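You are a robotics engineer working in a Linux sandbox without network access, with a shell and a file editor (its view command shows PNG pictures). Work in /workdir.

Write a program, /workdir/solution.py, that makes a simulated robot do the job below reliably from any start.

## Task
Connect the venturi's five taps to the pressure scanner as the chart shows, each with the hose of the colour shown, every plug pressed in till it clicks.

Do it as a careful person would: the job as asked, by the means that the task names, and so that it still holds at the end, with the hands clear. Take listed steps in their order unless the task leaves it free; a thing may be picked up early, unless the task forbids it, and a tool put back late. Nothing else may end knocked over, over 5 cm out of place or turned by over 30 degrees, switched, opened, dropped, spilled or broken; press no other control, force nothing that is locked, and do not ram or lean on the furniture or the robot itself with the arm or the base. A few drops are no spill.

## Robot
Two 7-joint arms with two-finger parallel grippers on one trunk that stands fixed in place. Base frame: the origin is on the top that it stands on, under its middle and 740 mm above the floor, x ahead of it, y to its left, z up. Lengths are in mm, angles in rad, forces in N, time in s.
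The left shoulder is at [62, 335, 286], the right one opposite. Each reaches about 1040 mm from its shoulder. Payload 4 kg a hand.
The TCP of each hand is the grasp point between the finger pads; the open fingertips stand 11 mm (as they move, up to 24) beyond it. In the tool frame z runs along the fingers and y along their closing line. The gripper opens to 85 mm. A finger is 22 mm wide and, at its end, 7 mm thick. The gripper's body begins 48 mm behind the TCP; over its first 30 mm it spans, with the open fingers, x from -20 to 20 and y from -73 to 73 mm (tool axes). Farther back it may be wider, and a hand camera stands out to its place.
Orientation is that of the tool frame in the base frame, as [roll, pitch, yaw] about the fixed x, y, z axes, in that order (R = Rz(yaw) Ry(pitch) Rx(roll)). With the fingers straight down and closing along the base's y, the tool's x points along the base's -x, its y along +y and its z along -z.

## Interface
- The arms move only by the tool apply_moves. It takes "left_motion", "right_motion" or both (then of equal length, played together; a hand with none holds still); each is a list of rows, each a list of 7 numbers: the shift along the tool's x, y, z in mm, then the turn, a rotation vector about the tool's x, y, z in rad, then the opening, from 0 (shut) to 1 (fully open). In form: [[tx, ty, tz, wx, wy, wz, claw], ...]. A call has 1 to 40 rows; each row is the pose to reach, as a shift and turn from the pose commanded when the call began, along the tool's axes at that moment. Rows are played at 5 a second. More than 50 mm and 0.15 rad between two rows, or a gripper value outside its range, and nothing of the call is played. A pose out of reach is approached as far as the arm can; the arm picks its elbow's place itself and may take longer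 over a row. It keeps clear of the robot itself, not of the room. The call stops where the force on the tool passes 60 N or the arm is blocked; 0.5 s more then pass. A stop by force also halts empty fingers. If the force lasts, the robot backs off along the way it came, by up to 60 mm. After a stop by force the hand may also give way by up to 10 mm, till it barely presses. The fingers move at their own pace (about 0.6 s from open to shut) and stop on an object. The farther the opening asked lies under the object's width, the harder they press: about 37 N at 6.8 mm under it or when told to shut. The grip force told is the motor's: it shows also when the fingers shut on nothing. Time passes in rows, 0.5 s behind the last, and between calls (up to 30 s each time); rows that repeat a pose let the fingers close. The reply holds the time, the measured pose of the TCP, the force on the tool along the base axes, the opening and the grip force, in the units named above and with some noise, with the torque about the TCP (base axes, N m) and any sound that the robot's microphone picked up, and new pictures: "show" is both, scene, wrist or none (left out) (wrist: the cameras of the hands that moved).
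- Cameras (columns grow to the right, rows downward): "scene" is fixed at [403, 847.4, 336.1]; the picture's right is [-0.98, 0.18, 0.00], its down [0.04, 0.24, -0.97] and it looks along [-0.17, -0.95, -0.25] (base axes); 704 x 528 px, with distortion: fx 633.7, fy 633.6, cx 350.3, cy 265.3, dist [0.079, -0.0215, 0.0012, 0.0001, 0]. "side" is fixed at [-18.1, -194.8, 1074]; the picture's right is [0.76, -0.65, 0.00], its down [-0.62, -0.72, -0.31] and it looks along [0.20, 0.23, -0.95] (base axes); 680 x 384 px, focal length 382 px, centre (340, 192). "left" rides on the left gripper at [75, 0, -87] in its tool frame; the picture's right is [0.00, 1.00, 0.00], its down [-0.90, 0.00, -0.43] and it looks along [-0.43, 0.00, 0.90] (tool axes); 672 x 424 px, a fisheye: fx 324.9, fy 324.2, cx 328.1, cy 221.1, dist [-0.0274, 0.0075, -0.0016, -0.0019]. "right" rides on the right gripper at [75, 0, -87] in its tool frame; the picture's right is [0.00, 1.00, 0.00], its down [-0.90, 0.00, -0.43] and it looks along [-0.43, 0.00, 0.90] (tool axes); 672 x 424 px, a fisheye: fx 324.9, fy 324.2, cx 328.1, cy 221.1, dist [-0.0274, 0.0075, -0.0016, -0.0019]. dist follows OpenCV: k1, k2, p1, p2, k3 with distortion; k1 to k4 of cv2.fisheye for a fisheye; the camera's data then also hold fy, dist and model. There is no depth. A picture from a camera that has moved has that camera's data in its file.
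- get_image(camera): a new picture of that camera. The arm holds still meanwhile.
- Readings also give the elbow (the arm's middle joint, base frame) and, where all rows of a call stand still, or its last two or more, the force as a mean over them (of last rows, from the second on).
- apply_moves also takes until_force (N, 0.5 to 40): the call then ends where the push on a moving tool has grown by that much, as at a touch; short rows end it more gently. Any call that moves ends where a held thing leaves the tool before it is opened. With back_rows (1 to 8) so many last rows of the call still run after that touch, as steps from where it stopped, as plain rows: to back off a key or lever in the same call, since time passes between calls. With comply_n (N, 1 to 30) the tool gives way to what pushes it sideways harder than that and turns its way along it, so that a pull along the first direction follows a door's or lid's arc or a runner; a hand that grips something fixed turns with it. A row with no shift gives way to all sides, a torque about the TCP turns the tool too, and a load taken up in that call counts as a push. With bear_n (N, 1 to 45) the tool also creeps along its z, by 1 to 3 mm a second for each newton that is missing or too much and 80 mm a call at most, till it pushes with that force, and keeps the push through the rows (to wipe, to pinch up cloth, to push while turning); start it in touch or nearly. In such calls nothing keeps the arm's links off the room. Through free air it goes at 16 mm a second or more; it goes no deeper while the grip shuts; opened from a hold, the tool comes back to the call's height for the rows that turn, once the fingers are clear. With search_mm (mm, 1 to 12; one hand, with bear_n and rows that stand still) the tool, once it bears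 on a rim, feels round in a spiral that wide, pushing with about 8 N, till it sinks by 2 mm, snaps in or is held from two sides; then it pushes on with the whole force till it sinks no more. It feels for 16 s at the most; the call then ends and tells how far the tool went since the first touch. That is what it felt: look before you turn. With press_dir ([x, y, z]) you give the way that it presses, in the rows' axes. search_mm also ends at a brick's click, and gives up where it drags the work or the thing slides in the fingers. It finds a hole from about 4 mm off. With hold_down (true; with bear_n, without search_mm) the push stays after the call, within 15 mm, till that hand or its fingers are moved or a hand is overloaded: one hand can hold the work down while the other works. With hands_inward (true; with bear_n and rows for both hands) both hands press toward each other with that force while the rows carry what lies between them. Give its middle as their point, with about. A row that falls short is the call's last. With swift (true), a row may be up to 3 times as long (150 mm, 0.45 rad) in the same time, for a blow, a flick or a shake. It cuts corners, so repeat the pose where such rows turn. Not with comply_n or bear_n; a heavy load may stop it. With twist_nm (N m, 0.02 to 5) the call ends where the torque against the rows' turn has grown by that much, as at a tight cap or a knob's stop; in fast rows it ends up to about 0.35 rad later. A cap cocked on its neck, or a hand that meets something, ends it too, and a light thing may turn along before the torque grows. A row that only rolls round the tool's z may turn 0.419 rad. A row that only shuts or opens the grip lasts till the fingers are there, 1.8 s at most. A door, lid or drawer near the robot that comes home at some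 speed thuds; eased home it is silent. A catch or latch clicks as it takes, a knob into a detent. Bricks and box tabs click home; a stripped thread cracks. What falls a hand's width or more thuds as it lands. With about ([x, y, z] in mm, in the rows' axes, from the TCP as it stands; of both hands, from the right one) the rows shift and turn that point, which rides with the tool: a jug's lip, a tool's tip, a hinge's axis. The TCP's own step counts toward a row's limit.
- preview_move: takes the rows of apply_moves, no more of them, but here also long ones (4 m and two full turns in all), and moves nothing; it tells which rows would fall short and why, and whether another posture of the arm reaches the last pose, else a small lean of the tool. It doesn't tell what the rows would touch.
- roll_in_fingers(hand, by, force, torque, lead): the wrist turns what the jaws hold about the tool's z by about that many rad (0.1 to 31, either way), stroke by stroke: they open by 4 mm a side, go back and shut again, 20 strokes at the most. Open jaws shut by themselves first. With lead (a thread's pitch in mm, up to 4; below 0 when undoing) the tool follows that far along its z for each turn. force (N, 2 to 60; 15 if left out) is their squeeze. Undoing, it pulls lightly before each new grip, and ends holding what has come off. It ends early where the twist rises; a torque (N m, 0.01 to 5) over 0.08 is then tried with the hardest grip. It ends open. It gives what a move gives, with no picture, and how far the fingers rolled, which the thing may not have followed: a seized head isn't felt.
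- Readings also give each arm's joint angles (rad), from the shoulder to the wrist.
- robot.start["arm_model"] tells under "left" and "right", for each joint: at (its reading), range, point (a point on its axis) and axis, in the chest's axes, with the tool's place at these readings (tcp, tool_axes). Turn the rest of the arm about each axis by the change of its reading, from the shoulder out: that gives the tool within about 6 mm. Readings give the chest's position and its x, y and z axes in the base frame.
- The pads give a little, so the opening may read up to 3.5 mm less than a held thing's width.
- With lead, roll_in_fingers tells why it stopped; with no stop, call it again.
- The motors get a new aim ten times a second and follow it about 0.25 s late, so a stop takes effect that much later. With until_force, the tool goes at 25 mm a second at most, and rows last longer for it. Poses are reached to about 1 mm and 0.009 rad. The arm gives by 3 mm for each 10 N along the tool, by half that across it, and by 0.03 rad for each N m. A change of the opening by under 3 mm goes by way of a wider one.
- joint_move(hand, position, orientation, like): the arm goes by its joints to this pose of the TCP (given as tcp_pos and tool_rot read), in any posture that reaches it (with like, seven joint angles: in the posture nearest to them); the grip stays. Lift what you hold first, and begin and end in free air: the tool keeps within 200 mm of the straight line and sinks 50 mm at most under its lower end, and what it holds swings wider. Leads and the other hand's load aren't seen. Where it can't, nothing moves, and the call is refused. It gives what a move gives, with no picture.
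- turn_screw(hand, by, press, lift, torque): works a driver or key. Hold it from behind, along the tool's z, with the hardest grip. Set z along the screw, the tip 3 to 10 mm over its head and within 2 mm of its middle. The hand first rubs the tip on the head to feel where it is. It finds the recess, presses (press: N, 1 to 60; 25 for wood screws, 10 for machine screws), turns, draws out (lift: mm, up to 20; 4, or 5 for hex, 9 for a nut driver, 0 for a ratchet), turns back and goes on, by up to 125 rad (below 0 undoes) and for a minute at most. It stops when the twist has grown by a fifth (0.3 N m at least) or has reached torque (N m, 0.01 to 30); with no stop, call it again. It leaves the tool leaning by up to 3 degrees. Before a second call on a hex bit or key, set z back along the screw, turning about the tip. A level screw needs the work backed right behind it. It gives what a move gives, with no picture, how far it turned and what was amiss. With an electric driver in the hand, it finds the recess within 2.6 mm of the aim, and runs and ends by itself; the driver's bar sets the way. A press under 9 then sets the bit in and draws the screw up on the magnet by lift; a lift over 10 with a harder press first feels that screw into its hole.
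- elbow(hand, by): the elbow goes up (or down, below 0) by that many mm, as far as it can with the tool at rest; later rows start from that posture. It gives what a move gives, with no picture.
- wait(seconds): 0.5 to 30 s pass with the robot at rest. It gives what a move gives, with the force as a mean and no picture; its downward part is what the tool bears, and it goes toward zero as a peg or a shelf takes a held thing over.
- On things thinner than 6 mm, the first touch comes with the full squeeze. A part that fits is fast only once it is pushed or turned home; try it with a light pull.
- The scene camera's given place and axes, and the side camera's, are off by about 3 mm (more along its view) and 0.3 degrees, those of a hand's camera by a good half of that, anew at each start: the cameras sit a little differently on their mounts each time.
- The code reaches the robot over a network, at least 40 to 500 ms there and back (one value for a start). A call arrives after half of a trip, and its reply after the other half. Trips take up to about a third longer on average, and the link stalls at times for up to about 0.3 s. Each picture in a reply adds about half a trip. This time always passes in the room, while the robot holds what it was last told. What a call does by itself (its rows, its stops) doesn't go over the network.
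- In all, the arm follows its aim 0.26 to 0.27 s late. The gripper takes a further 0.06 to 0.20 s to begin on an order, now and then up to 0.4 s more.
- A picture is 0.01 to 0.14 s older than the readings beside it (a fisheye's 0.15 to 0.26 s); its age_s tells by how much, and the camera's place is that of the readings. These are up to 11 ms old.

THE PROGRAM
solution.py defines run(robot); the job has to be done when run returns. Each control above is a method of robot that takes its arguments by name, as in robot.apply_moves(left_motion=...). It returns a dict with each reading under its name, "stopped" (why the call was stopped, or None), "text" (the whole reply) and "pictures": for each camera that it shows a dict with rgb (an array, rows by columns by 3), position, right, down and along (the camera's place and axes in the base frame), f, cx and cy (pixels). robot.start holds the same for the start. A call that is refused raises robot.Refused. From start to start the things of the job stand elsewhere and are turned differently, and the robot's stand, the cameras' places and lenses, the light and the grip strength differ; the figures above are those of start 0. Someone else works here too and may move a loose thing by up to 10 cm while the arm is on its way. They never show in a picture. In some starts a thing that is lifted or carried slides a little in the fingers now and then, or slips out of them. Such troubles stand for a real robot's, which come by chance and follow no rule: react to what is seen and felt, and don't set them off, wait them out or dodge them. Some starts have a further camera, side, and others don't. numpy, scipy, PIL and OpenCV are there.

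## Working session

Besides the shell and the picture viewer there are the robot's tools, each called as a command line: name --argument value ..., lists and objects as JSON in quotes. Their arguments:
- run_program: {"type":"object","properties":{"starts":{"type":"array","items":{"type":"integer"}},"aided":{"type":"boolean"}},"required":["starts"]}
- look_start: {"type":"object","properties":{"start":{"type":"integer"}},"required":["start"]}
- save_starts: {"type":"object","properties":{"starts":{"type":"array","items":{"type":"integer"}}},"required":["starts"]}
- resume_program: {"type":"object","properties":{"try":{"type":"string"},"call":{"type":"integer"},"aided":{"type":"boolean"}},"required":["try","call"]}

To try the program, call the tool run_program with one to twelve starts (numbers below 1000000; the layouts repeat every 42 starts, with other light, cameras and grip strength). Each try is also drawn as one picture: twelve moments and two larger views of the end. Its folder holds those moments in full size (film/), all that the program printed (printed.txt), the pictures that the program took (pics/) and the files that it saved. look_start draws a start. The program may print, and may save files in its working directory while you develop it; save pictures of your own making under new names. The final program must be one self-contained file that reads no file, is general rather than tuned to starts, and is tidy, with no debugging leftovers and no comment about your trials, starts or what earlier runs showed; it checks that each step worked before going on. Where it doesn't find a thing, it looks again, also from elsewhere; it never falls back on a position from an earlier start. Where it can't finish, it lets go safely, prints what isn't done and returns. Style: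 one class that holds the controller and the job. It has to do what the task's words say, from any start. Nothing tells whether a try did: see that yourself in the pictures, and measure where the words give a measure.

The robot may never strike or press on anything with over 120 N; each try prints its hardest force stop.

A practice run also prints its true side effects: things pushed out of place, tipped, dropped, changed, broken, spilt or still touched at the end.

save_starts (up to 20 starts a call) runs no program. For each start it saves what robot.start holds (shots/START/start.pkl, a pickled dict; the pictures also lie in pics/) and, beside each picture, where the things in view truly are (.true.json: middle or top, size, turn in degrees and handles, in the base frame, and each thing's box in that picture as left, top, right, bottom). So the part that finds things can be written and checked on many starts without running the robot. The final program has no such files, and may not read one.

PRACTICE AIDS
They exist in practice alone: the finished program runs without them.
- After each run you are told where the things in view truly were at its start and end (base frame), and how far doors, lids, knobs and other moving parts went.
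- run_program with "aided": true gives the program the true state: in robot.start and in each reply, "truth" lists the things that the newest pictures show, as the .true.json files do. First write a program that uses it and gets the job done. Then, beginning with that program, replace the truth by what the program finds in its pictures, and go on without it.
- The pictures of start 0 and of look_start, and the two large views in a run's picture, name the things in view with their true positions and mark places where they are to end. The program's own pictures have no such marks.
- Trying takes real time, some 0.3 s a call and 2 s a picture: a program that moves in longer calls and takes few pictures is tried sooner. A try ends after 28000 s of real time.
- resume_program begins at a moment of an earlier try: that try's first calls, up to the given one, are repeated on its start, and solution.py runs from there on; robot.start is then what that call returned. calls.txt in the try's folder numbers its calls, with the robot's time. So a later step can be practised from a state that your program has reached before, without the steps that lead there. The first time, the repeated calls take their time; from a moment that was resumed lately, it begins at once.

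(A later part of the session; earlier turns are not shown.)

```bash
cd /workdir && cat src/c_cam.py src/d_rig.py src/e_grip.py
```

```text
# ---------------------------------------------------------------- the hand cameras

CAMERA_PLACE = np.array([75.0, 0.0, -87.0])
CAMERA_AXES = frame([-0.43, 0.0, 0.903], [0.0, 1.0, 0.0])
AIM_AXES = frame([-0.26, 0.0, 0.966], [0.0, 1.0, 0.0])  # through the middle of what the fingers leave free


def lens(view, theta):
    t = theta ** 2
    return 1 + t * (view.dist[0] + t * (view.dist[1] + t * (view.dist[2] + t * view.dist[3])))


def project(view, points):
    local = (points - view.place) @ view.axes
    off = length(local[..., :2]) + 1e-9
    theta = np.minimum(np.arctan2(off, local[..., 2]), 1.4)
    return local[..., :2] * (theta * lens(view, theta) / off)[..., None] * view.focal + view.centre


def rays(view, pixels):
    m = (np.asarray(pixels, float) - view.centre) / view.focal
    off = theta = length(m) + 1e-9
    for _ in range(6):
        theta = off / lens(view, theta)
    return np.concatenate([m * (np.sin(theta) / off)[..., None], np.cos(theta)[..., None]], -1) @ view.axes.T


def sample(image, pixels):
    """The image's values at pixel positions (..., 2); zero outside it."""
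    flat = pixels.reshape(-1, 2).astype(np.float32)
    grid = np.pad(flat, ((0, -len(flat) % 1024), (0, 0))).reshape(-1, 1024, 2)
    values = cv2.remap(image, grid, None, cv2.INTER_LINEAR)
    return values.reshape((-1,) + image.shape[2:])[:len(flat)].reshape(pixels.shape[:-1] + image.shape[2:])


def level_grid(xs, ys, z):
    x, y = np.meshgrid(xs, ys, indexing="ij")
    return np.stack([x, y, np.full(x.shape, z)], -1).astype(float)


def camera_poses(eye, target, ups):
    """Tool poses that put the camera at eye, looking at target, with the picture's top toward each of ups."""
    along = unit(np.subtract(target, eye))
    axes = frame(along, np.cross(along, ups)) @ AIM_AXES.T
    return eye - axes @ CAMERA_PLACE, axes


def remount(view, error):
    """The view with its camera shifted and turned on its mount (along its own axes) from the given pose."""
    place, axes = view.given
    return Record(**{**vars(view), "place": place + axes @ error[:3], "axes": axes @ turn(error[3:])})


def make_view(picture, hand, error, white, tools, other_arm):
    """A picture with its camera and a mask of the pixels that the robot doesn't hide."""
    place, axes, _ = tools[hand]
    given = place + axes @ CAMERA_PLACE, axes @ CAMERA_AXES
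    view = remount(Record(hand=hand, rgb=(picture["rgb"] / white).astype(np.float32), given=given, tools=tools,
                          dist=picture["dist"], focal=np.array([picture["f"], picture["fy"]]),
                          centre=np.array([picture["cx"], picture["cy"]])), error)
    mask = np.zeros(view.rgb.shape[:2], np.uint8)
    for *centre, radius in np.vstack([hand_spheres(*tools[hand])[:32], other_arm]):
        distance = length(centre - view.place)
        if angle(centre - view.place, view.axes[:, 2]) < 75:
            size = view.focal[0] * np.arcsin(min(radius / distance, 1))
            cv2.circle(mask, project(view, np.array(centre)).astype(int).tolist(), int(size + 3), 1, -1)
    rows, columns = np.indices(mask.shape)
    inside = np.hypot(columns - view.centre[0], rows - view.centre[1]) < 1.03 * view.focal[0]
    view.open = ((mask == 0) & inside).astype(np.float32)
    return view


# ---------------------------------------------------------------- the sockets and the chart

SOCKET_PITCH, SOCKET_ROWS, SOCKET_HEIGHT = 55.0, 120.0, 50.0
CHART_SLOPE, CHART_PITCH, CHART_ROWS = np.radians(62), 67.2, (101.0, 215.0)
HUES = {"red": (0.80, 0.17, 0.16), "yellow": (0.93, 0.76, 0.14), "green": (0.17, 0.56, 0.27),
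        "blue": (0.16, 0.32, 0.72), "white": (1.0, 1.0, 1.0)}


def saturation(rgb):
    return (rgb.max(-1) - rgb.min(-1)) / (rgb.max(-1) + 15)


def ring_mean(image, inner, outer, step):
    r = np.hypot(*np.mgrid[-26:27, -26:27]) * step
    kernel = np.clip((outer - r) / step + 0.5, 0, 1) - np.clip((inner - r) / step + 0.5, 0, 1)
    return cv2.filter2D(image, -1, (kernel / kernel.sum()).astype(np.float32))


def socket_likeness(view, grid, step):
    """How much each point of a level grid looks like a brass ring round a dark bore."""
    pixels = project(view, grid)
    rgb = sample(view.rgb, pixels)
    brass = (rgb[..., :2].min(-1) - rgb[..., 2]).clip(0) / (rgb.max(-1) + 30)
    light = np.log(rgb[..., 0] + 30)
    ring = ring_mean(brass, 4.5, 7, step) - ring_mean(brass, 9, 12, step)
    bore = ring_mean(light, 3.8, 6, step) - ring_mean(light, -1, 3, step)
    seen = ring_mean(sample(view.open, pixels), -1, 11, step) > 0.99
    return np.sqrt(ring.clip(0) * bore.clip(0)) * seen


def row_points(x, y, z, yaw):
    """Five sockets, first to last, in a row that faces away from the heading yaw."""
    return np.array([x, y, z]) + np.outer(np.arange(-2, 3) * SOCKET_PITCH, heading(yaw - 90))


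def find_rows(views):
    """The row of taps and the row of ports, each as x, y, z, yaw; None if they are not in view."""
    grid = level_grid(np.arange(40, 560), np.arange(-200, 560), SOCKET_HEIGHT)
    likeness = cv2.dilate(np.max([socket_likeness(v, grid, 1.0) for v in views], 0).clip(0, 0.2), np.ones((3, 3)))
    best = 0, None, None
    for yaw in np.arange(-45, 45.1, 0.75):
        offsets = np.vstack([row_points(*heading(yaw) * s * SOCKET_ROWS / 2, yaw) for s in (-1, 1)])
        total = sum(np.roll(likeness, -np.round(o[:2]).astype(int), (0, 1)) for o in offsets)
        _, score, _, (column, row) = cv2.minMaxLoc(cv2.GaussianBlur(total, (0, 0), 1.5))
        if score > best[0]:
            best = score, grid[row, column], yaw
    score, middle, yaw = best
    if score < 1.5:
        return None
    view = views[-1]
    beside = [row_points(*middle + heading(yaw) * s * SOCKET_ROWS / 2 + heading(yaw + 90) * 20, yaw) for s in (-1, 1)]
    near, far = (np.median(sample(view.rgb, project(view, p))[:, 0]) for p in beside)
    yaw += 0 if far > near else 180
    return np.array([[*middle + heading(yaw) * s * SOCKET_ROWS / 2, yaw] for s in (-1, 1)])


def socket_pixel(view, socket):
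    """Where a socket that is expected at a point shows in the picture; None if it is hidden or in glare."""
    span = np.arange(-40, 41) * 0.5
    likeness = socket_likeness(view, level_grid(socket[0] + span, socket[1] + span, socket[2]), 0.5)[26:55, 26:55]
    if likeness.max() < 0.12:
        return None
    offset = (np.array(ndimage.center_of_mass((likeness - 0.7 * likeness.max()).clip(0))) - 14) * 0.5
    return project(view, socket + [*offset, 0])


def adjust_rows(views, rows):
    """Fits both rows and the cameras' mounts to the pictures: rows, mount errors, and how often each socket agreed."""
    def sockets(x):
        return np.vstack([row_points(*x[:4]), row_points(*x[4:8])])

    def misses(x):
        moved = [remount(v, x[8:].reshape(2, 6)[HANDS.index(v.hand)]) for v in views]
        return np.array([project(moved[i], sockets(x)[k]) - pixel for i, k, pixel in sightings])

    first = np.r_[rows.ravel(), np.zeros(12)]
    spread = np.r_[[50, 50, 0.6, 10] * 2, [1.5, 1.5, 2.5, 0.003, 0.003, 0.003] * 2]
    sightings = [(i, k, socket_pixel(v, s)) for i, v in enumerate(views) for k, s in enumerate(sockets(first))]
    sightings = [s for s in sightings if s[2] is not None]
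    x = least_squares(lambda x: np.r_[misses(x).ravel() / 0.4, (x - first) / spread], first,
                      loss="soft_l1", x_scale=spread).x
    agreed = np.bincount([k for (_, k, _), m in zip(sightings, misses(x)) if length(m) < 1.2], minlength=10)
    return x[:8].reshape(2, 4), dict(zip(HANDS, x[8:].reshape(2, 6))), agreed


def chart_axes(yaw):
    """The chart's axes as columns: into the board, to its left, up along it."""
    return frame(heading(yaw) * np.cos(CHART_SLOPE) + UP * np.sin(CHART_SLOPE), heading(yaw))


def chart_box(foot, yaw, half_width=212.0):
    axes = chart_axes(yaw)
    return foot + axes @ [50, 0, 150], axes, np.array([51.0, half_width, 153.0])


def chart_dots(yaw, outward=0.0, sideways=0.0):
    """The dots of the taps, then of the ports, from the middle of the chart's lower edge."""
    return np.array([(0, (2 - i) * CHART_PITCH + sideways, row + side * outward)
                     for row, side in zip(CHART_ROWS, (-1, 1)) for i in range(5)]) @ chart_axes(yaw).T


def name_colours(samples):
    """Shares the five colours out among five samples; None unless each is clearly its own."""
    apart = angle(samples[:, None], np.array([HUES[c] for c in COLOURS]))
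    names = linear_sum_assignment(apart)[1]
    if (names != apart.argmin(1)).any() or apart.min(1).max() > 16 or samples.max(1).min() < 0.3 * samples.max():
        return None
    return [COLOURS[i] for i in names]


def read_chart(view):
    """The chart's foot, its heading and {colour: (tap, port)}; None if it can't be read in this picture."""
    ink = cv2.GaussianBlur(saturation(view.rgb).clip(0, 0.6) * view.open, (0, 0), 2)

    def best_of(xs, ys, yaws):
        feet = level_grid(xs, ys, 0).reshape(-1, 1, 3)
        found = []
        for yaw in yaws:
            on, *off = (sample(ink, project(view, feet + chart_dots(yaw, *o))) for o in ((0, 0), (9, 12), (9, -12)))
            score = (on - np.maximum(*off)).sum(1)
            found.append((score.max(), *feet[score.argmax(), 0, :2], yaw))
        return max(found)[1:]

    x, y, yaw = best_of(np.arange(300, 620, 4), np.arange(-60, 460, 5), np.arange(-30, 31, 3.0))
    x, y, yaw = best_of(x + np.arange(-6, 7), y + np.arange(-6, 7), yaw + np.arange(-3, 3.1, 0.5))
    foot = np.array([x, y, 0])
    pixels = project(view, foot + chart_dots(yaw))
    taps, ports = map(name_colours, sample(cv2.GaussianBlur(view.rgb, (0, 0), 1.2), pixels).reshape(2, 5, 3))
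    if taps is None or ports is None or sample(view.open, pixels).min() < 1:
        return None
    return foot, yaw, {c: (taps.index(c), ports.index(c)) for c in COLOURS}


def scanner_white(views, ports):
    """A camera's colour cast, from the scanner's white top between the ports."""
    pixels = [project(v, (ports[1:] + ports[:-1]) / 2) for v in views]
    seen = np.vstack([sample(v.rgb, p)[sample(v.open, p) == 1] for v, p in zip(views, pixels)])
    return np.median(seen / seen.mean(1, keepdims=True), 0)


# ---------------------------------------------------------------- plugs and grips
# A plug is a Record with the centre of its coloured body and its axis, which points to its tip.
# A grip is the same, in the tool's frame.

BODY_HALF, BODY_RADIUS, TUBE_RADIUS = 13.0, 8.0, 3.5
PICK_SLANT, AIR_SLANT = 42.0, 36.0
CARRY_HEIGHT = 180.0


def into_tool(plug, pose):
    return Record(centre=(plug.centre - pose[0]) @ pose[1], axis=plug.axis @ pose[1])


def out_of_tool(grip, pose):
    return Record(centre=pose[0] + pose[1] @ grip.centre, axis=pose[1] @ grip.axis)


def is_lying(plug):
    return abs(plug.axis[2]) < 0.7


def planned_grip(slant, lying):
    """The grip with the fingers at this angle to the plug, on the body's rear; a lying plug is held at their corner."""
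    s, c = np.sin(np.radians(slant)), np.cos(np.radians(slant))
    axis, under = np.array([s, 0, c]), np.sign(s) * np.array([-c, 0, s])
    corners = np.array([[11.0, 0, 24], [-11.0, 0, 24]])
    along = (corners @ axis).max() + 6 - BODY_HALF if abs(slant) < 55 else (corners @ axis).mean()
    depth = (corners @ under).max() + 1 - BODY_RADIUS if lying else (corners @ under).min() + 2
    return Record(centre=along * axis + depth * under, axis=axis)


def grip_is_good(grip):
    """Whether a plug that is held like this can be pressed home without the fingers landing first."""
    proud = grip.centre @ grip.axis + BODY_HALF - np.array([11, 0, 24]) @ grip.axis
    line = grip.centre + np.outer(np.arange(-12.5, 13), grip.axis)
    held = ((np.abs(line[:, 0]) < 11) & (line[:, 2] < 24)).sum()
    slant = np.degrees(np.arctan2(grip.axis[0], grip.axis[2]))
    return 24 < slant < 55 and proud > 1.5 and held > 5


def holding_pose(centre, axis, lean, grip):
    """The tool pose that holds a plug there with this grip, the wrist leaning out of the plug's axis toward lean."""
    axes = frame(axis, lean) @ frame(grip.axis, -UP).T
    return centre - axes @ grip.centre, axes


def plug_spheres(plug):
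    return np.array([[*plug.centre + s * plug.axis, r] for s, r in ((21, 4), (7, 9), (0, 9), (-7, 9), (-18, 4))])


def arch_spheres(tap, port):
    """Spheres along the arch that a connected hose makes."""
    t = np.linspace(0, np.pi, 15)[:, None]
    rise = 0.35 * np.sqrt(max(220 ** 2 - length(port - tap) ** 2, 0))
    return np.c_[(tap + port + (tap - port) * np.cos(t)) / 2 + (36 + rise * np.sin(t)) * UP, np.full(15, 4.0)]


def hanging_offset(grip):
    """About where the free plug hangs, in the frame of an upright tool with this grip."""
    return np.array([-95.0 * np.sign(grip.axis[0]), 0.0, 195.0 - 35.0 * grip.axis[2]])


def hanging_spheres(place, axes, grip):
    """Spheres round the hose that hangs from hands at these poses."""
    behind = unit(apply(axes, -grip.axis) * [1, 1, 0])[..., None, :]
    centres = place[..., None, :] + behind * [[60], [90], [95]] - UP * [[20], [100], [180]]
    return np.concatenate([centres, np.full(centres.shape[:-1] + (1,), 50.0)], -1)


def standoff(pose, distance):
    """Where a hand waits before it takes a hanging plug."""
    place, axes = pose
    return place + distance * (unit(axes[..., 0] * [1, 1, 0]) + 0.3 * UP), axes
```

```bash
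cd /workdir && cat src/f_see.py
```

```text
# ---------------------------------------------------------------- finding plugs in pictures

# Half of a plug's outline. Columns: along the axis, aside, toward the camera (if the rear face shows, if the front
# face shows), rounding, outward aside, outward along, and whether the inside is brass.
HALF_OUTLINE = np.array(
    [(s, 7.75, 0.5, 0.5, 0, 1, 0, 0) for s in (-8, -3, 2, 6, 8, 9.5, 11)]
    + [(11.8, 4.3, 4.9, -4.9, 1.2, 0.1, 1, 0), (11.8, 5.7, 3.2, -3.2, 1.2, 0.25, 0.97, 0),
       (11.8, 6.5, 1.2, -1.2, 1.2, 0.75, 0.65, 0), (-10.8, 4.6, -2.7, 2.7, 2.2, 0.3, -0.95, 0),
       (-10.8, 4.9, -1, 1, 2.2, 0.8, -0.6, 0)]
    + [(13, a, 6.7, 2.6, 0, 0, 1 - 2 * brass, brass) for a in (0.6, 1.8) for brass in (0, 1)]
    + [(-13, a, 3.4, 5.9, 0, 0, 2 * brass - 1, brass) for a in (0.8, 2.2) for brass in (0, 1)]
    + [(s, 2.95, 0, 0, 0, 1, 0, 1) for s in (17.5, 19, 20.5, 22)]
    + [(22.9, 0.5, 0, 0, 2.4, 0.1, 1, 1), (22.8, 0.6, 0, 0, 2.4, 0.45, 0.9, 1), (22.6, 0.6, 0, 0, 2.4, 0.8, 0.6, 1),
       (-16.5, 3.6, 0, 0, 0, 1, 0, 1)])
OUTLINE = np.vstack([HALF_OUTLINE, HALF_OUTLINE * [1, -1, 1, 1, 1, -1, 1, 1]])
BRASS = (0.75, 0.56, 0.18)
WHITE_BLOOM = 0.65  # pixels


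def ramp(value, low, high):
    return np.clip((value - low) / (high - low), 0, 1).astype(np.float32)


def likeness_to(rgb, hue):
    """How much each pixel has this hue, from 0 to 1."""
    if np.ptp(hue) == 0:
        return ramp(saturation(rgb), 0.22, 0.1) * ramp(rgb[..., 1], 25, 60)
    chroma = (rgb - rgb.mean(-1, keepdims=True)) / (rgb.max(-1, keepdims=True) + 10)
    wanted = (hue - np.mean(hue)) / max(hue)
    return ramp((chroma @ unit(wanted) - 1.5 * length(across(chroma, unit(wanted)))) / length(wanted), 0.2, 0.65)


def tinted(view, colour, from_above=False):
    """The view with layers: red, green, blue, the likeness to the hose's colour and the likeness to brass.

    From above, white counts only where it is brighter than its surroundings. A white body seems larger by its bloom.
    """
    layers = np.dstack([view.rgb, likeness_to(view.rgb, HUES[colour]), likeness_to(view.rgb, BRASS)])
    if colour == "white" and from_above:
        blue = view.rgb[..., 2].clip(0, 255)
        layers[..., 3] *= ramp(blue / (cv2.medianBlur(blue.astype(np.uint8), 121) + 1.0), 1.06, 1.2)
    return Record(**vars(view), layers=layers, bloom=WHITE_BLOOM * (colour == "white") * (1 - OUTLINE[:, 7]))


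def outline(view, centres, axes):
    """Pixels on the outlines of plugs, and the steps in the picture that lead 1 mm outward from them."""
    centre, axis = centres[:, None], axes[:, None]
    sight = unit(view.place - centre)
    side = unit(np.cross(axis, sight))
    along, aside, from_rear, from_front, rounding, out_aside, out_along = OUTLINE.T[:7, :, None]
    toward = np.where(dot(sight, axis)[..., None] < 0, from_rear, from_front)
    outward = out_aside * side + out_along * unit(across(axis, sight))
    points = centre + along * axis + aside * side + toward * np.cross(side, axis) + rounding * outward
    pixels = project(view, points)
    return pixels, project(view, points + outward) - pixels


def edge_evidence(view, pixels, steps):
    """How much each outline pixel looks like the edge of the plug's body or of its brass, judged a step each way."""
    inner, outer = sample(view.layers, pixels - steps), sample(view.layers, pixels + steps)
    inside, outside = (np.where(OUTLINE[:, 7], x[..., 4], x[..., 3]) for x in (inner, outer))
    change = inner[..., :3] - outer[..., :3]
    contrast = (length(change) + 2 * np.ptp(change, axis=-1)) / (length(inner[..., :3] + outer[..., :3]) + 60)
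    return inside * (1 - 0.5 * outside) * contrast / (contrast + 0.08)


def hose_behind(view, centre, axis):
    """1 if the hose leaves a plug at its rear and not at its tip, -1 if it is the other way round."""
    aside = np.outer(np.arange(-6, 7), unit(np.cross(axis, view.place - centre)))
    rear, tip = (sample(view.layers, project(view, centre + s * axis + aside))[:, 3].max() for s in (-31, 31))
    return rear - tip


def refine_plug(view, plug, prior):
    """Moves a plug till its outline lies on the edges in the picture.

    The prior is a plug with basis (two directions across its axis, then the axis, as rows) and spread (in mm along
    these three, then in rad toward the first two).
    """
    def posed(x):
        tilts = turn(np.cross(prior.axis, x[:, 3:] @ prior.basis[:2]))
        return prior.centre + x[:, :3] @ prior.basis, apply(tilts, prior.axis)

    tilt = unit(across(plug.axis, prior.axis)) * np.radians(angle(plug.axis, prior.axis))
    x = np.r_[prior.basis @ (plug.centre - prior.centre), prior.basis[:2] @ tilt]
    shares = np.linspace(-1, 1, 25)[:, None]
    for reach in (3.0, 2.2, 1.5, 1.0, 0.7, 0.7):
        pixels, steps = outline(view, *posed(x + 1e-3 * np.eye(6, 5, -1)))
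        normals, scale = unit(steps[0]), length(steps[0]).mean()
        offsets = shares * max(reach * scale, 1.5)
        line = pixels[0] + offsets[..., None] * normals
        evidence = edge_evidence(view, line, normals * max(0.7 * scale, 1.5))
        change = sample(view.rgb, line + 0.8 * normals) - sample(view.rgb, line - 0.8 * normals)
        strength = (length(change) + 2 * np.ptp(change, axis=-1)) ** 2 * ndimage.maximum_filter1d(evidence, 7, 0)
        best = (strength ** 0.3 * evidence * (1 - 0.5 * shares ** 2)).argmax(0)
        peak = strength ** 2 * (np.abs(offsets - offsets[best, 0]) < 1.5) + 1e-9
        misses = (peak * offsets).sum(0) / peak.sum(0) - view.bloom
        rows = dot(pixels[1:] - pixels[0], normals).T / 1e-3
        step = np.zeros(5)
        for _ in range(4):
            trust = 3 * evidence.max(0) ** 2 / (1 + ((misses - rows @ step) / reach) ** 2)
            step = np.linalg.solve((rows.T * trust) @ rows + np.diag(prior.spread ** -2.0),
                                   rows.T @ (trust * misses) - x / prior.spread ** 2)
        x = x + step
    centre, axis = (part[0] for part in posed(x[None]))
    return Record(centre=centre, axis=axis, score=evidence[12].mean() + 0.1 * hose_behind(view, centre, axis))


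def prior_for(plug, across_first, spread):
    return Record(centre=plug.centre, axis=plug.axis, basis=frame(plug.axis, across_first).T, spread=np.array(spread))


def likely_plugs(view, centres, axes, count):
    """Of all centres, each with all axes, the few that look most like a plug and lie apart."""
    centres = centres[sample(cv2.blur(view.layers[..., 3], (5, 5)), project(view, centres)) > 0.45]
    if not len(centres):
        return []
    centres, axes = centres.repeat(len(axes), 0), np.tile(axes, (len(centres), 1))
    line = centres[:, None] + np.array([-8, 8, -17, 19, 22])[:, None] * axes[:, None]
    spine = sample(view.layers[..., 3:], project(view, line))
    keep = np.argsort(-spine[:, :2, 0].min(1) * (0.5 + spine[:, 2:, 1].sum(1)))[:6000]
    centres, axes = centres[keep], axes[keep]
    pixels, steps = outline(view, centres, axes)
    scores = edge_evidence(view, pixels, 2 * steps).mean(1)
    found = []
    while len(found) < count and scores.max() > 0:
        k = scores.argmax()
        found.append(Record(centre=centres[k], axis=axes[k]))
        scores[(length(centres - centres[k]) < 12) & (axes @ axes[k] > 0)] = 0
    return found


def best_plug(plugs, least=0.42):
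    return max((p for p in plugs if p.score > least), key=lambda p: p.score, default=None)


def lying_plugs(view, colour):
    """The hose's plugs that are seen lying on the bench."""
    view = tinted(view, colour, from_above=True)
    grid = level_grid(np.arange(-100, 720, 2.5), np.arange(-520, 520, 2.5), BODY_RADIUS).reshape(-1, 3)
    grid = grid[(sample(view.open, project(view, grid)) == 1) & (angle(view.place - grid, UP) < 45)]
    guesses = likely_plugs(view, grid, heading(np.arange(0, 360, 12.0)), 6)
    plugs = [refine_plug(view, g, prior_for(g, UP, [0.5, 5, 5, 0.02, 0.3])) for g in guesses]
    found = []
    while len(found) < 2 and best_plug(plugs):
        found.append(best_plug(plugs))
        plugs = [p for p in plugs if length(p.centre - found[-1].centre) > 15]
    return found


def tube_pieces(view, colour, plug):
    """Pieces of the tube, 10 mm apart, traced from a plug that lies on the bench; each is given like a plug."""
    likeness = tinted(view, colour, from_above=True).layers[..., 3]
    place, way, pieces = plug.centre - 22 * plug.axis, bearing(-plug.axis), []
    for _ in range(12):
        ways = way + np.arange(-35, 36, 5.0)
        ahead = place - (BODY_RADIUS - TUBE_RADIUS) * UP + np.arange(4, 21, 2)[:, None, None] * heading(ways)
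        scores = sample(likeness, project(view, ahead)).mean(0)
        if scores.max() < 0.3:
            break
        way = np.average(ways, weights=scores ** 8)
        pieces.append(Record(centre=place + 5 * heading(way), axis=-heading(way), score=plug.score))
        place = place + 10 * heading(way)
    return pieces[2:]


def vacancy(view, colour, socket):
    """Above zero as far as a socket looks empty, below zero as far as a plug of this colour seems to stand in it."""
    span = np.arange(-30, 31) * 0.5
    bore = socket_likeness(view, level_grid(socket[0] + span, socket[1] + span, socket[2]), 0.5)[27:34, 27:34].max()
    body = socket + level_grid([6, 11, 16, 21], [-5.5, 0, 5.5], 0) @ frame((view.place - socket) * [1, 1, 0], UP).T
    coloured = likeness_to(sample(view.rgb, project(view, body)), HUES[colour]).mean()
    return bore - (0.16 if colour == "white" else 0.08 + 0.2 * coloured)


def standing_plugs(view, colour, sockets):
    """The hose's plugs that are seen standing in these sockets."""
    return [Record(centre=s + BODY_HALF * UP, axis=-UP, score=1.0) for s in sockets if vacancy(view, colour, s) < -0.08]


def plug_near(view, colour, plug):
    """A closer fit of a plug that lies about where it was seen."""
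    view = tinted(view, colour, from_above=True)
    span = np.arange(-16, 17, 2.0)
    centres = level_grid(span, span, 0).reshape(-1, 3) + plug.centre
    axes = apply(turn(np.outer(np.arange(-0.4, 0.41, 0.1), UP)), plug.axis)
    return best_plug(refine_plug(view, g, prior_for(g, UP, [1, 5, 5, 0.03, 0.3]))
                     for g in likely_plugs(view, centres, axes, 1))


def hanging_plug(view, colour, guess, reach):
    """The plug that hangs from the other hand, within reach (mm) of the guess."""
    def can_hang(centres):
        below = view.tools[OTHER[view.hand]][0] - centres
        return (length(below) < 270) & (below[..., 2] > 70)

    view, eye = tinted(view, colour), view.place
    sight, distance = frame(guess.centre - eye, UP), length(guess.centre - eye)
    span = np.arange(-reach, reach + 1, 2.5)
    depths = np.exp(np.arange(-reach, reach + 1, 0.06 * distance) / distance)
    centres = eye + (depths[:, None, None, None] * level_grid(span, span, distance)).reshape(-1, 3) @ sight.T
    axes = unit(guess.axis + np.outer([-0.3, -0.15, 0, 0.15, 0.3], sight[:, 1]))
    guesses = likely_plugs(view, np.vstack([guess.centre, centres[can_hang(centres)]]), axes, 5)
    plugs = [refine_plug(view, g, prior_for(g, sight[:, 2], [30, 10, 10, 0.2, 0.3])) for g in guesses]
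    return best_plug((p for p in plugs if can_hang(p.centre)), 0.42 if colour == "white" else 0.53)


def held_plug(view, colour, guess):
    """The grip that a hand has on its plug, seen by its own camera."""
    view, pose = tinted(view, colour), view.tools[view.hand]
    expected, sideways = out_of_tool(guess, pose), pose[1][:, 1]
    span = np.arange(-15, 16, 1.5)
    centres = expected.centre + level_grid(span, span, 0).reshape(-1, 3) @ frame(sideways, expected.axis).T
    axes = apply(turn(np.outer(np.arange(-0.4, 0.41, 0.1), sideways)), expected.axis)
    prior = prior_for(expected, sideways, [0.7, 5, 8, 0.02, 0.3])
    plug = best_plug(refine_plug(view, g, prior) for g in [expected] + likely_plugs(view, centres, axes, 1))
    return plug and Record(**vars(into_tool(plug, pose)), score=plug.score)


def clutter(view, middle, reach):
    """Points of the bench top round the middle on which something lies."""
    span = np.linspace(-reach, reach, 141)
    grid = level_grid(middle[0] + span, middle[1] + span, middle[2])
    pixels = project(view, grid)
    rgb, seen = sample(view.rgb, pixels), sample(view.open, pixels) == 1
    relative = cv2.GaussianBlur(rgb / np.median(rgb[seen], 0), (0, 0), 70 / reach)
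    return grid[seen & ((np.ptp(relative, axis=-1) > 0.25) | (relative[..., 2] > 1.2))]


def finger_room(view, plug):
    """The opening with which the fingers fit between a plug and its neighbours, and a cost for a tight fit."""
    if not is_lying(plug):
        return 32.0, 0.0
    local = (clutter(view, plug.centre, 70) - plug.centre) @ frame(UP, plug.axis)
    beside = np.abs(local[(local[:, 0] > -24) & (local[:, 0] < 14), 1])
    free = beside[beside > 12.5].min(initial=50.0)
    return np.clip(2 * (free - 11), 25, 40), 25 * shortfall(free - 8, 20)
```

```bash
cd /workdir && cat src/m_ctl.py src/n_plan.py
```

```text
# ---------------------------------------------------------------- the controller and the job

TRAVEL_FLOOR, HANGING_FLOOR = 160.0, 260.0
WRIST_BEND = 0.25  # a move by the joints must not end with the wrist straighter than this


class HoseJob:
    def __init__(self, robot):
        self.robot = robot
        self.reading = robot.start
        chest, chest_axes = np.array(robot.start["chest position"]), np.array(robot.start["chest axes"])
        self.arms = {h: arm_from_model(robot.start["arm_model"][h], chest, chest_axes) for h in HANDS}
        self.claw = {h: 1.0 for h in HANDS}
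        self.mount_error = {h: np.zeros(6) for h in HANDS}
        self.held = {h: None for h in HANDS}
        self.latched = 0
        self.random = np.random.default_rng(0)
        self.boxes = [chart_box(np.array([380.0, 200.0, 0.0]), 0.0, 400)]
        self.white = {h: np.ones(3) for h in HANDS}
        self.aim = {h: self.pose(h) for h in HANDS}
        self.sockets = {}
        self.done = []
        self.misses = []
        self.setbacks = 0
        self.rig_box = self.meeting = None

    # ------------------------------------------------ readings

    def call(self, name, **arguments):
        self.reading = getattr(self.robot, name)(**arguments)
        self.listen(self.reading)
        return self.reading["stopped"]

    def listen(self, reply):
        """Counts the plugs that are latched: one snaps as it goes in and pops as it comes out."""
        for line in reply["text"].splitlines():
            if line.startswith("heard"):
                self.latched += line.count("snap") - line.count("pop")

    def pose(self, hand):
        return (np.array(self.reading[hand + "_tcp_pos"], float),
                Rotation.from_euler("xyz", self.reading[hand + "_tool_rot"]).as_matrix())

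    def joints(self, hand):
        return np.array([self.reading[hand + "_joint angles"]], float)

    def width(self, hand):
        return float(np.clip(self.reading[hand + "_grip_width"], 0, 85))

    def look(self, hand):
        """A new picture of a hand's camera, with the camera's pose corrected for its mount."""
        reply = self.robot.get_image(camera=hand)
        self.listen(reply)
        return make_view(reply["pictures"][hand], hand, self.mount_error[hand], self.white[hand],
                         {h: (*self.pose(h), self.width(h)) for h in HANDS}, self.body(OTHER[hand]))

    # ------------------------------------------------ clearance

    def body(self, hand):
        return np.vstack([arm_spheres(self.arms[hand], self.joints(hand), self.width(hand))[0],
                          self.arms[hand].column])

    def room_gaps(self, spheres):
        """Gaps from spheres to the bench's fixtures, the mast and the bounds of the work space."""
        centres = spheres[..., :3]
        nearest = (np.array([520.0, 760.0]) - np.abs(centres[..., :2] - [220.0, 0.0])).min(-1)
        for box in self.boxes:
            nearest = np.minimum(nearest, box_distance(centres, box))
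        return np.minimum(nearest - spheres[..., 3], sphere_gaps(spheres, MAST))

    def clearance(self, hand, q, width, other=None):
        """For postures q, the least gap to the room and to the robot itself (other: the other arm's spheres)."""
        arm = self.arms[hand]
        spheres = arm_spheres(arm, q, width)
        other = self.arms[OTHER[hand]].column if other is None else other
        front, upper = spheres[:, :-20:2, None], spheres[:, None, -9:]
        own = (length(front[..., :3] - upper[..., :3]) - front[..., 3] - upper[..., 3]).min((1, 2))
        robot = np.minimum(sphere_gaps(spheres[:, :-9], arm.column).min(1), sphere_gaps(spheres, other).min(1))
        return np.minimum(self.room_gaps(spheres[:, 12:]).min(1), np.minimum(own, robot) - 15)

    # ------------------------------------------------ motion

    def play(self, paths, **options):
        """One call of rows through lists of poses. Keeps track of the commanded poses; tells why it stopped."""
        motions = {}
        for hand, path in paths.items():
            place, axes = self.aim[hand]
            motions[hand + "_motion"] = [np.r_[(p - place) @ axes, turn_vector(axes.T @ r), self.claw[hand]].tolist()
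                                         for p, r in path]
        stopped = self.call("apply_moves", **motions, **options)
        for hand, path in paths.items():
            short = "out of reach" in self.reading["text"] or length(path[-1][0] - self.pose(hand)[0]) > 10
            stopped = stopped or short and "fell short"
            self.aim[hand] = self.pose(hand) if stopped or "bear_n" in options else path[-1]
        return stopped

    def glide(self, goals, step=25.0, **options):
        """Moves one hand or both in straight lines to their goal poses; tells whether they got there."""
        count = max(max(length(p - self.aim[h][0]) / step, length(turn_vector(self.aim[h][1].T @ r)) / 0.09)
                    for h, (p, r) in goals.items())
        shares = np.r_[np.linspace(0, 1, int(count) + 2)[1:], 1]
        paths = {h: [between(self.aim[h], goals[h], s) for s in shares] for h in goals}
        return not any(self.play({h: paths[h][i:i + 40] for h in paths}, **options) for i in range(0, len(shares), 40))

    def shift(self, hand, by, **options):
        place, axes = self.aim[hand]
        return self.glide({hand: (place + by, axes)}, **options)

    def grip(self, hand, width):
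        self.claw[hand] = width / 85
        self.play({hand: [self.aim[hand]] * 3})

    def route(self, hand, goals, costs, floor):
        """A clear way through joint space to one of the goal postures: its corners and that goal's index."""
        arm, other, width = self.arms[hand], self.body(OTHER[hand]), self.width(hand)
        start, arches = self.joints(hand), [arch_spheres(*self.sockets[c]) for c in self.done]
        if self.held[OTHER[hand]]:
            other = np.vstack([other, hanging_spheres(*self.pose(OTHER[hand]), self.held[OTHER[hand]]) - [0, 0, 0, 25]])

        def slack(q):
            place, axes, points, _ = forward(arm, q)
            spheres = hand_spheres(place, axes, width)
            terms = [self.clearance(hand, q, width, other) - 20, (spheres[..., 2] - spheres[..., 3]).min(1) - floor,
                     points[:, 3, 2] - 380, (70 if self.held[hand] else 100) - angle(axes[:, :, 2], -UP)]
            if self.held[hand]:
                hose = hanging_spheres(place, axes, self.held[hand])
                terms += [sphere_gaps(hose, np.vstack([other, arm.column, *arches])).min(1), self.room_gaps(hose).min(1)]
            return np.stack(terms, 1)

        n = 120
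        places = self.random.uniform([200, -330, floor + 60], [520, 330, max(floor + 200, 480)], (n, 3))
        tools = frame(self.random.normal(0, 0.45, (n, 3)) * [1, 1, 0] - UP, heading(self.random.uniform(0, 360, n)))
        stops = postures(arm, places + [0, 0.35 * arm.shoulder[1], 0], tools, (0,))[0]
        near = np.vstack([start, goals[np.argsort(costs)[:3]]]).repeat(25, 0)
        stops = np.vstack([stops, np.clip(near + self.random.normal(0, 0.3, near.shape), arm.low + 0.1, arm.high - 0.1)])
        nodes = np.vstack([start, goals, stops[(slack(stops).min(1) > 5) & (np.abs(stops[:, 5]) > WRIST_BEND)]])
        allowed = np.minimum(slack(nodes) - 3, 0)
        weights = length((nodes[:, None] - nodes) * [1.3, 1.3, 1, 1, 0.7, 0.7, 0.5]) + 0.4
        checked = set()
        for _ in range(1500):
            far, before = dijkstra(weights, indices=0, return_predecessors=True)
            way = [1 + int(np.argmin(far[1:1 + len(goals)] + costs))]
            if not np.isfinite(far[way[0]]):
                break
            while way[0]:
                way.insert(0, before[way[0]])
            for a, b in set(zip(way, way[1:])) - checked:
                line = np.linspace(nodes[a], nodes[b], int(weights[a, b] / 0.06))
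                if (slack(line) < np.minimum(allowed[a], allowed[b])).any():
                    weights[a, b] = weights[b, a] = np.inf
                checked.add((a, b))
            if np.isfinite(weights[way[:-1], way[1:]]).all():
                return nodes[way], way[-1] - 1
        raise RuntimeError(f"no clear way for the {hand} arm")

    def travel(self, hand, goals, costs=None, floor=TRAVEL_FLOOR):
        """Takes the arm by its joints to the best of the goal postures, above the floor."""
        costs = np.zeros(len(goals)) if costs is None else np.array(costs, float)
        if not len(goals):
            raise RuntimeError(f"out of the {hand} arm's reach")
        for stride in (1.1, 0.7, 1.5, 0.5):
            best = np.argsort(costs + 0.3 * length(goals - self.joints(hand)))[:40]
            corners, chosen = self.route(hand, goals[best], costs[best], floor)
            steps = np.vstack([np.linspace(a, b, int(np.abs(b - a).max() / stride) + 2)[1:]
                               for a, b in zip(corners, corners[1:])])
            straight = np.append(np.abs(steps[:-1, 5]) < WRIST_BEND, False)
            steps[straight, 5] = np.copysign(WRIST_BEND, steps[straight, 5])
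            if all(self.swing(hand, q) for q in steps):
                return
            costs[best[chosen]] += 3
        raise RuntimeError(f"the {hand} arm refuses to go there")

    def swing(self, hand, q):
        """One move by the joints to a posture; tells whether the robot accepted it."""
        place, axes = (part[0] for part in forward(self.arms[hand], q[None])[:2])
        try:
            stopped = self.call("joint_move", hand=hand, position=place.tolist(), like=q.tolist(),
                                orientation=Rotation.from_matrix(axes).as_euler("xyz").tolist())
        except self.robot.Refused:
            return False
        self.aim[hand] = self.pose(hand) if stopped else (place, axes)
        if stopped:
            raise RuntimeError(f"the {hand} arm was stopped on its way")
        return True

    def view_from(self, hand, eye, target, top=None):
        """Takes a picture of the target from as near to eye as the arm can, the picture's top toward a heading."""
        n = 240
        offsets = self.random.normal(0, 1, (n, 3)) * [1, 1, 0.4] * np.linspace(0, 90, n)[:, None]
        tops = self.random.uniform(0, 360, n)
        q, owner = postures(self.arms[hand], *camera_poses(eye + offsets, target, heading(tops)), (-30, 0, 30))
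        costs = length(offsets)[owner] / 25 + 4 * shortfall(joint_room(self.arms[hand], q), 0.4)
        if top is not None:
            costs += (angle(heading(tops[owner]), heading(top)) / 25) ** 2
        spheres = arm_spheres(self.arms[hand], q, self.width(hand))
        clear = ((self.clearance(hand, q, self.width(hand), self.body(OTHER[hand])) > 25)
                 & ((spheres[..., 2] - spheres[..., 3]).min(1) > TRAVEL_FLOOR))
        self.travel(hand, q[clear], costs[clear])
        self.call("wait", seconds=0.5)
        return self.look(hand)

    def park(self, hand):
        """Takes an empty hand out of the other's way, to its own side."""
        arm = self.arms[hand]
        places = np.tile([330.0, 1.55 * arm.shoulder[1], 380.0], (12, 1))
        if length(self.pose(hand)[0] - places[0]) > 20:
            q, _ = postures(arm, places, frame(-UP, heading(np.arange(0, 360, 30.0))), (0,))
            self.travel(hand, q, 4 * shortfall(joint_room(arm, q), 0.4))

    # ------------------------------------------------ planning

    def strain(self, hand, q, width):
        """The cost of postures near a joint's end, a straight wrist or an obstacle; infinite where they won't do."""
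        room, gap = joint_room(self.arms[hand], q), self.clearance(hand, q, width)
        cost = 4 * (shortfall(room, 0.45) + shortfall(gap, 25) + shortfall(np.abs(q[:, 5]), 2 * WRIST_BEND))
        return np.where((room < 0.08) | (gap < 2), np.inf, cost)

    def rehearse(self, hand, q, goal, steps, width=20.0):
        """Follows straight moves from postures q to goal poses: the postures (n, steps, 7) and each move's cost."""
        arm = self.arms[hand]
        start = forward(arm, q)[:2]
        trail, cost = [], np.zeros(len(q))
        for share in np.linspace(0, 1, steps + 1)[1:]:
            before = q
            q = follow(arm, q, *between(start, goal, share - 0.5 / steps), rounds=1)[0]
            q, miss = follow(arm, q, *between(start, goal, share))
            smooth = (miss < 2) & (np.abs(q - before).max(1) < 0.8)
            cost = np.maximum(cost, np.where(smooth, self.strain(hand, q, width), np.inf))
            trail.append(q)
        return np.stack(trail, 1), cost

    def crowding(self, spheres, colour):
        """The cost of hands for coming near the plugs and the arch of a connected hose."""
        plugs = np.vstack([plug_spheres(Record(centre=s + BODY_HALF * UP, axis=-UP)) for s in self.sockets[colour]])
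        return (8 * shortfall(sphere_gaps(spheres, plugs).min(-1), 10)
                + 2 * shortfall(sphere_gaps(spheres, arch_spheres(*self.sockets[colour])).min(-1), 15))

    def seatings(self, hand, socket, grip):
        """The ways in which a hand can bring a plug down into a socket."""
        leans = np.arange(0, 360, 15.0)
        place, axes = holding_pose(socket + BODY_HALF * UP, -UP, heading(leans), grip)
        q, owner = postures(self.arms[hand], place, axes, (-35, 0, 35))
        raised = place[owner] + (CARRY_HEIGHT - BODY_HALF - socket[2]) * UP, axes[owner]
        trail, cost = self.rehearse(hand, q, raised, 2)
        cost = np.maximum(cost, self.strain(hand, q, 30.0))
        good = np.isfinite(cost)
        return Record(lean=leans[owner][good], raised=trail[good, -1], cost=cost[good],
                      spheres=arm_spheres(self.arms[hand], q[good], 30.0))

    def choose_order(self):
        """The order of the hoses that leaves the hands the most room beside those already connected."""
        table = {}
        for colour, ends in self.sockets.items():
            for pair in (ends, ends[::-1]):
                ways = [self.seatings(h, s, planned_grip(PICK_SLANT, True)) for h, s in zip(HANDS, pair)]
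                keep = [cheapest_of_each(w.lean, w.cost) for w in ways]
                left, right = (w.spheres[k] for w, k in zip(ways, keep))
                if not len(left) or not len(right):
                    continue
                base = (ways[0].cost[keep[0], None] + ways[1].cost[keep[1]]
                        + 20 * shortfall([sphere_gaps(right, a).min(1) for a in left], 50))
                extra = {c: self.crowding(left, c)[:, None] + self.crowding(right, c) for c in COLOURS if c != colour}
                for before in itertools.chain(*(itertools.combinations(extra, n) for n in range(5))):
                    key = colour, frozenset(before)
                    table[key] = min(table.get(key, 1e3), (base + sum(extra[c] for c in before)).min())
        return min(itertools.permutations(COLOURS),
                   key=lambda order: sum(table.get((c, frozenset(order[:i])), 1e3) ** 2 for i, c in enumerate(order)))

    def carries(self, hand, socket, grip, meeting):
        """The moves from each meeting pose to a socket, rehearsed backward."""
        ways = self.seatings(hand, socket, grip)
        cost = ways.cost + sum(self.crowding(ways.spheres, c) for c in self.done)
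        best = cheapest_of_each(ways.lean + np.sign(ways.raised[:, 5]), cost)[:12]
        way, pose = (a.ravel() for a in np.meshgrid(best, np.arange(len(meeting[0]))))
        swing = (bearing(meeting[1][pose, :, 0]) - ways.lean[way] + 180) % 360 - 180
        way, pose, swing = (a[np.abs(swing) < 110] for a in (way, pose, swing))
        trail, moving = self.rehearse(hand, ways.raised[way], (meeting[0][pose], meeting[1][pose]), 6)
        total = cost[way] + moving + (swing / 120) ** 2
        good = np.isfinite(total)
        return Record(pose=pose[good], lean=ways.lean[way][good], swing=swing[good], cost=total[good],
                      trail=np.concatenate([ways.raised[way, None], trail], 1)[good])

    def stays(self, hand, meeting):
        """Like carries, for a hand that only comes to the meeting poses."""
        q, pose = postures(self.arms[hand], *meeting, (0,))
        cost = self.strain(hand, q, 30.0)
        good = np.isfinite(cost)
        return Record(pose=pose[good], lean=np.zeros(good.sum()), swing=np.zeros(good.sum()), cost=cost[good],
                      trail=q[good, None].repeat(7, 1))

    def plan_meeting(self, colour, holder):
        """Where the free hand takes the hanging plug and how both go on from there."""
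        taker, grip = OTHER[holder], planned_grip(AIR_SLANT, False)
        spots = np.array([[x, y, CARRY_HEIGHT] for x, y in ((240, -110), (330, -140), (400, -90), (300, -40),
                                                            (220, 20), (340, 60), (280, 170))])
        spot, yaw = (a.ravel() for a in np.meshgrid(np.arange(len(spots)), np.arange(0, 360, 24.0)))
        upright = frame(-UP, heading(yaw))
        poses = {holder: (spots[spot] - upright @ hanging_offset(self.held[holder]), upright),
                 taker: holding_pose(spots[spot], -UP, heading(yaw), grip)}
        over_rig = sum(box_distance(p * [1, 1, 0], self.rig_box) < 40 for p in (poses[holder][0], spots[spot]))
        dislike = 0.7 * over_rig + self.random.uniform(0, min(self.setbacks, 3), len(spot))
        plans = []
        for first, second in itertools.permutations(self.sockets[colour]):
            if grip_is_good(self.held[holder]):
                a = self.carries(holder, first, self.held[holder], poses[holder])
                b = self.carries(taker, second, grip, poses[taker])
            else:
                a, b = self.stays(holder, poses[holder]), self.stays(taker, poses[taker])
            backed = standoff((poses[taker][0][b.pose], poses[taker][1][b.pose]), 110)
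            waiting, extra = self.rehearse(taker, b.trail[:, -1], backed, 2, 60.0)
            own = [a.cost + dislike[a.pose] + 0.15 * length(a.trail[:, -1] - self.joints(holder)),
                   b.cost + extra + 0.05 * length(waiting[:, -1] - self.joints(taker))]
            i, j = np.nonzero(spot[a.pose][:, None] == spot[b.pose])
            chord = (poses[taker][0][b.pose[j]] - poses[holder][0][a.pose[i]]) * [1, 1, 0]
            facing = angle(chord, heading(yaw[b.pose[j]]))
            cost = own[0][i] + own[1][j] + np.where(facing < 100, ((facing - 45) / 45) ** 2, np.inf)
            if grip_is_good(self.held[holder]):
                veer = (bearing(chord) - bearing(second - first) + 180) % 360 - 180
                cost += (veer / 90) ** 2 + ((a.swing[i] + b.swing[j] - 2 * veer) / 100) ** 2
                for way, k, toward in ((a, i, second - first), (b, j, first - second)):
                    cost += 20 * shortfall(angle(heading(way.lean[k]), toward), 100)
            for k in np.argsort(cost)[:500]:
                if not cost[k] < min([p.cost for p in plans], default=np.inf):
                    break
                mine = arm_spheres(self.arms[holder], a.trail[i[k], [0, 1, 2, 3, 4, 5, 6, 6]], 20.0)
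                theirs = arm_spheres(self.arms[taker], np.vstack([b.trail[j[k]], waiting[j[k], -1]]), 40.0)
                gap = min(sphere_gaps(m, t).min() for m, t in zip(mine, theirs))
                if gap > 20:
                    plans.append(Record(cost=cost[k] + 10 * shortfall(gap, 70), socket={holder: first, taker: second},
                                        lean={holder: a.lean[i[k]], taker: b.lean[j[k]]}, yaw=yaw[b.pose[j[k]]],
                                        start={holder: a.trail[i[k], -1:], taker: waiting[j[k], -1:]},
                                        spot=spots[spot[b.pose[j[k]]]]))
        if not plans:
            raise RuntimeError("no way to bring both hands to the sockets")
        return min(plans, key=lambda p: p.cost)

    def plan_carry(self, meeting):
        """The leans, near those of the meeting's plan, with which both hands can go from here to their sockets."""
        ways = {}
        for hand in HANDS:
            change = np.arange(-45, 46, 7.5)
            leans, socket = meeting.lean[hand] + change, meeting.socket[hand]
            place, axes = holding_pose(socket + BODY_HALF * UP, -UP, heading(leans), self.held[hand])
            raised = place + (CARRY_HEIGHT - BODY_HALF - socket[2]) * UP, axes
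            over, carrying = self.rehearse(hand, self.joints(hand).repeat(len(leans), 0), raised, 6)
            down, seating = self.rehearse(hand, over[:, -1], (place, axes), 2, 30.0)
            spheres = np.stack([arm_spheres(self.arms[hand], q, 30.0) for q in np.hstack([over, down])])
            cost = carrying + seating + (change / 40) ** 2 + sum(self.crowding(spheres[:, -1], c) for c in self.done)
            ways[hand] = [Record(lean=leans[k], cost=cost[k], spheres=spheres[k]) for k in np.argsort(cost)[:6]]
        plans = []
        for left, right in itertools.product(*ways.values()):
            gap = min(sphere_gaps(a, b).min() for a, b in zip(left.spheres, right.spheres))
            if gap > 10 and np.isfinite(left.cost + right.cost):
                plans.append((left.cost + right.cost + 10 * shortfall(gap, 70), left.lean, right.lean))
        return dict(zip(HANDS, min(plans)[1:])) if plans else None

    def plan_pick(self, plugs):
        """The best way for either hand to take one of the plugs from where it lies or stands."""
        plans = []
        for plug, hand in itertools.product(plugs, HANDS):
            lying = is_lying(plug)
            ways = [(planned_grip(slant, lying), lean) for slant in (PICK_SLANT, 49, 66, 90, -90, -114)
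                    for lean in ([UP] if lying else heading(np.arange(0, 360, 30.0)))]
            place, axes = map(np.array, zip(*(holding_pose(plug.centre, plug.axis, lean, g) for g, lean in ways)))
            q, way = postures(self.arms[hand], place, axes)
            if not len(q):
                continue
            trail, cost = self.rehearse(hand, q, (place[way] + 280 * UP, axes[way]), 4, plug.opening)
            spheres = arm_spheres(self.arms[hand], q, plug.opening)
            cost += (self.strain(hand, q, plug.opening) + plug.cost + 0.1 * length(q - self.joints(hand))
                     + sum(self.crowding(spheres, c) for c in self.done)
                     + np.array([abs(angle(g.axis, UP) - PICK_SLANT) / 4 if grip_is_good(g) else 6 for g, _ in ways])[way]
                     + 20 * shortfall(self.room_gaps(spheres[:, :12]).min(1) + 3, 5)
                     + np.where((spheres[:, 12:, 2] - spheres[:, 12:, 3]).min(1) < 5, np.inf, 0))
            for k in set(way[np.isfinite(cost)]):
                mine = (way == k) & np.isfinite(cost)
                plans.append(Record(plug=plug, hand=hand, grip=ways[k][0], lean=ways[k][1],
                                    above=trail[mine, 1], costs=cost[mine]))
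        return min(plans, key=lambda p: p.costs.min(), default=None)
```

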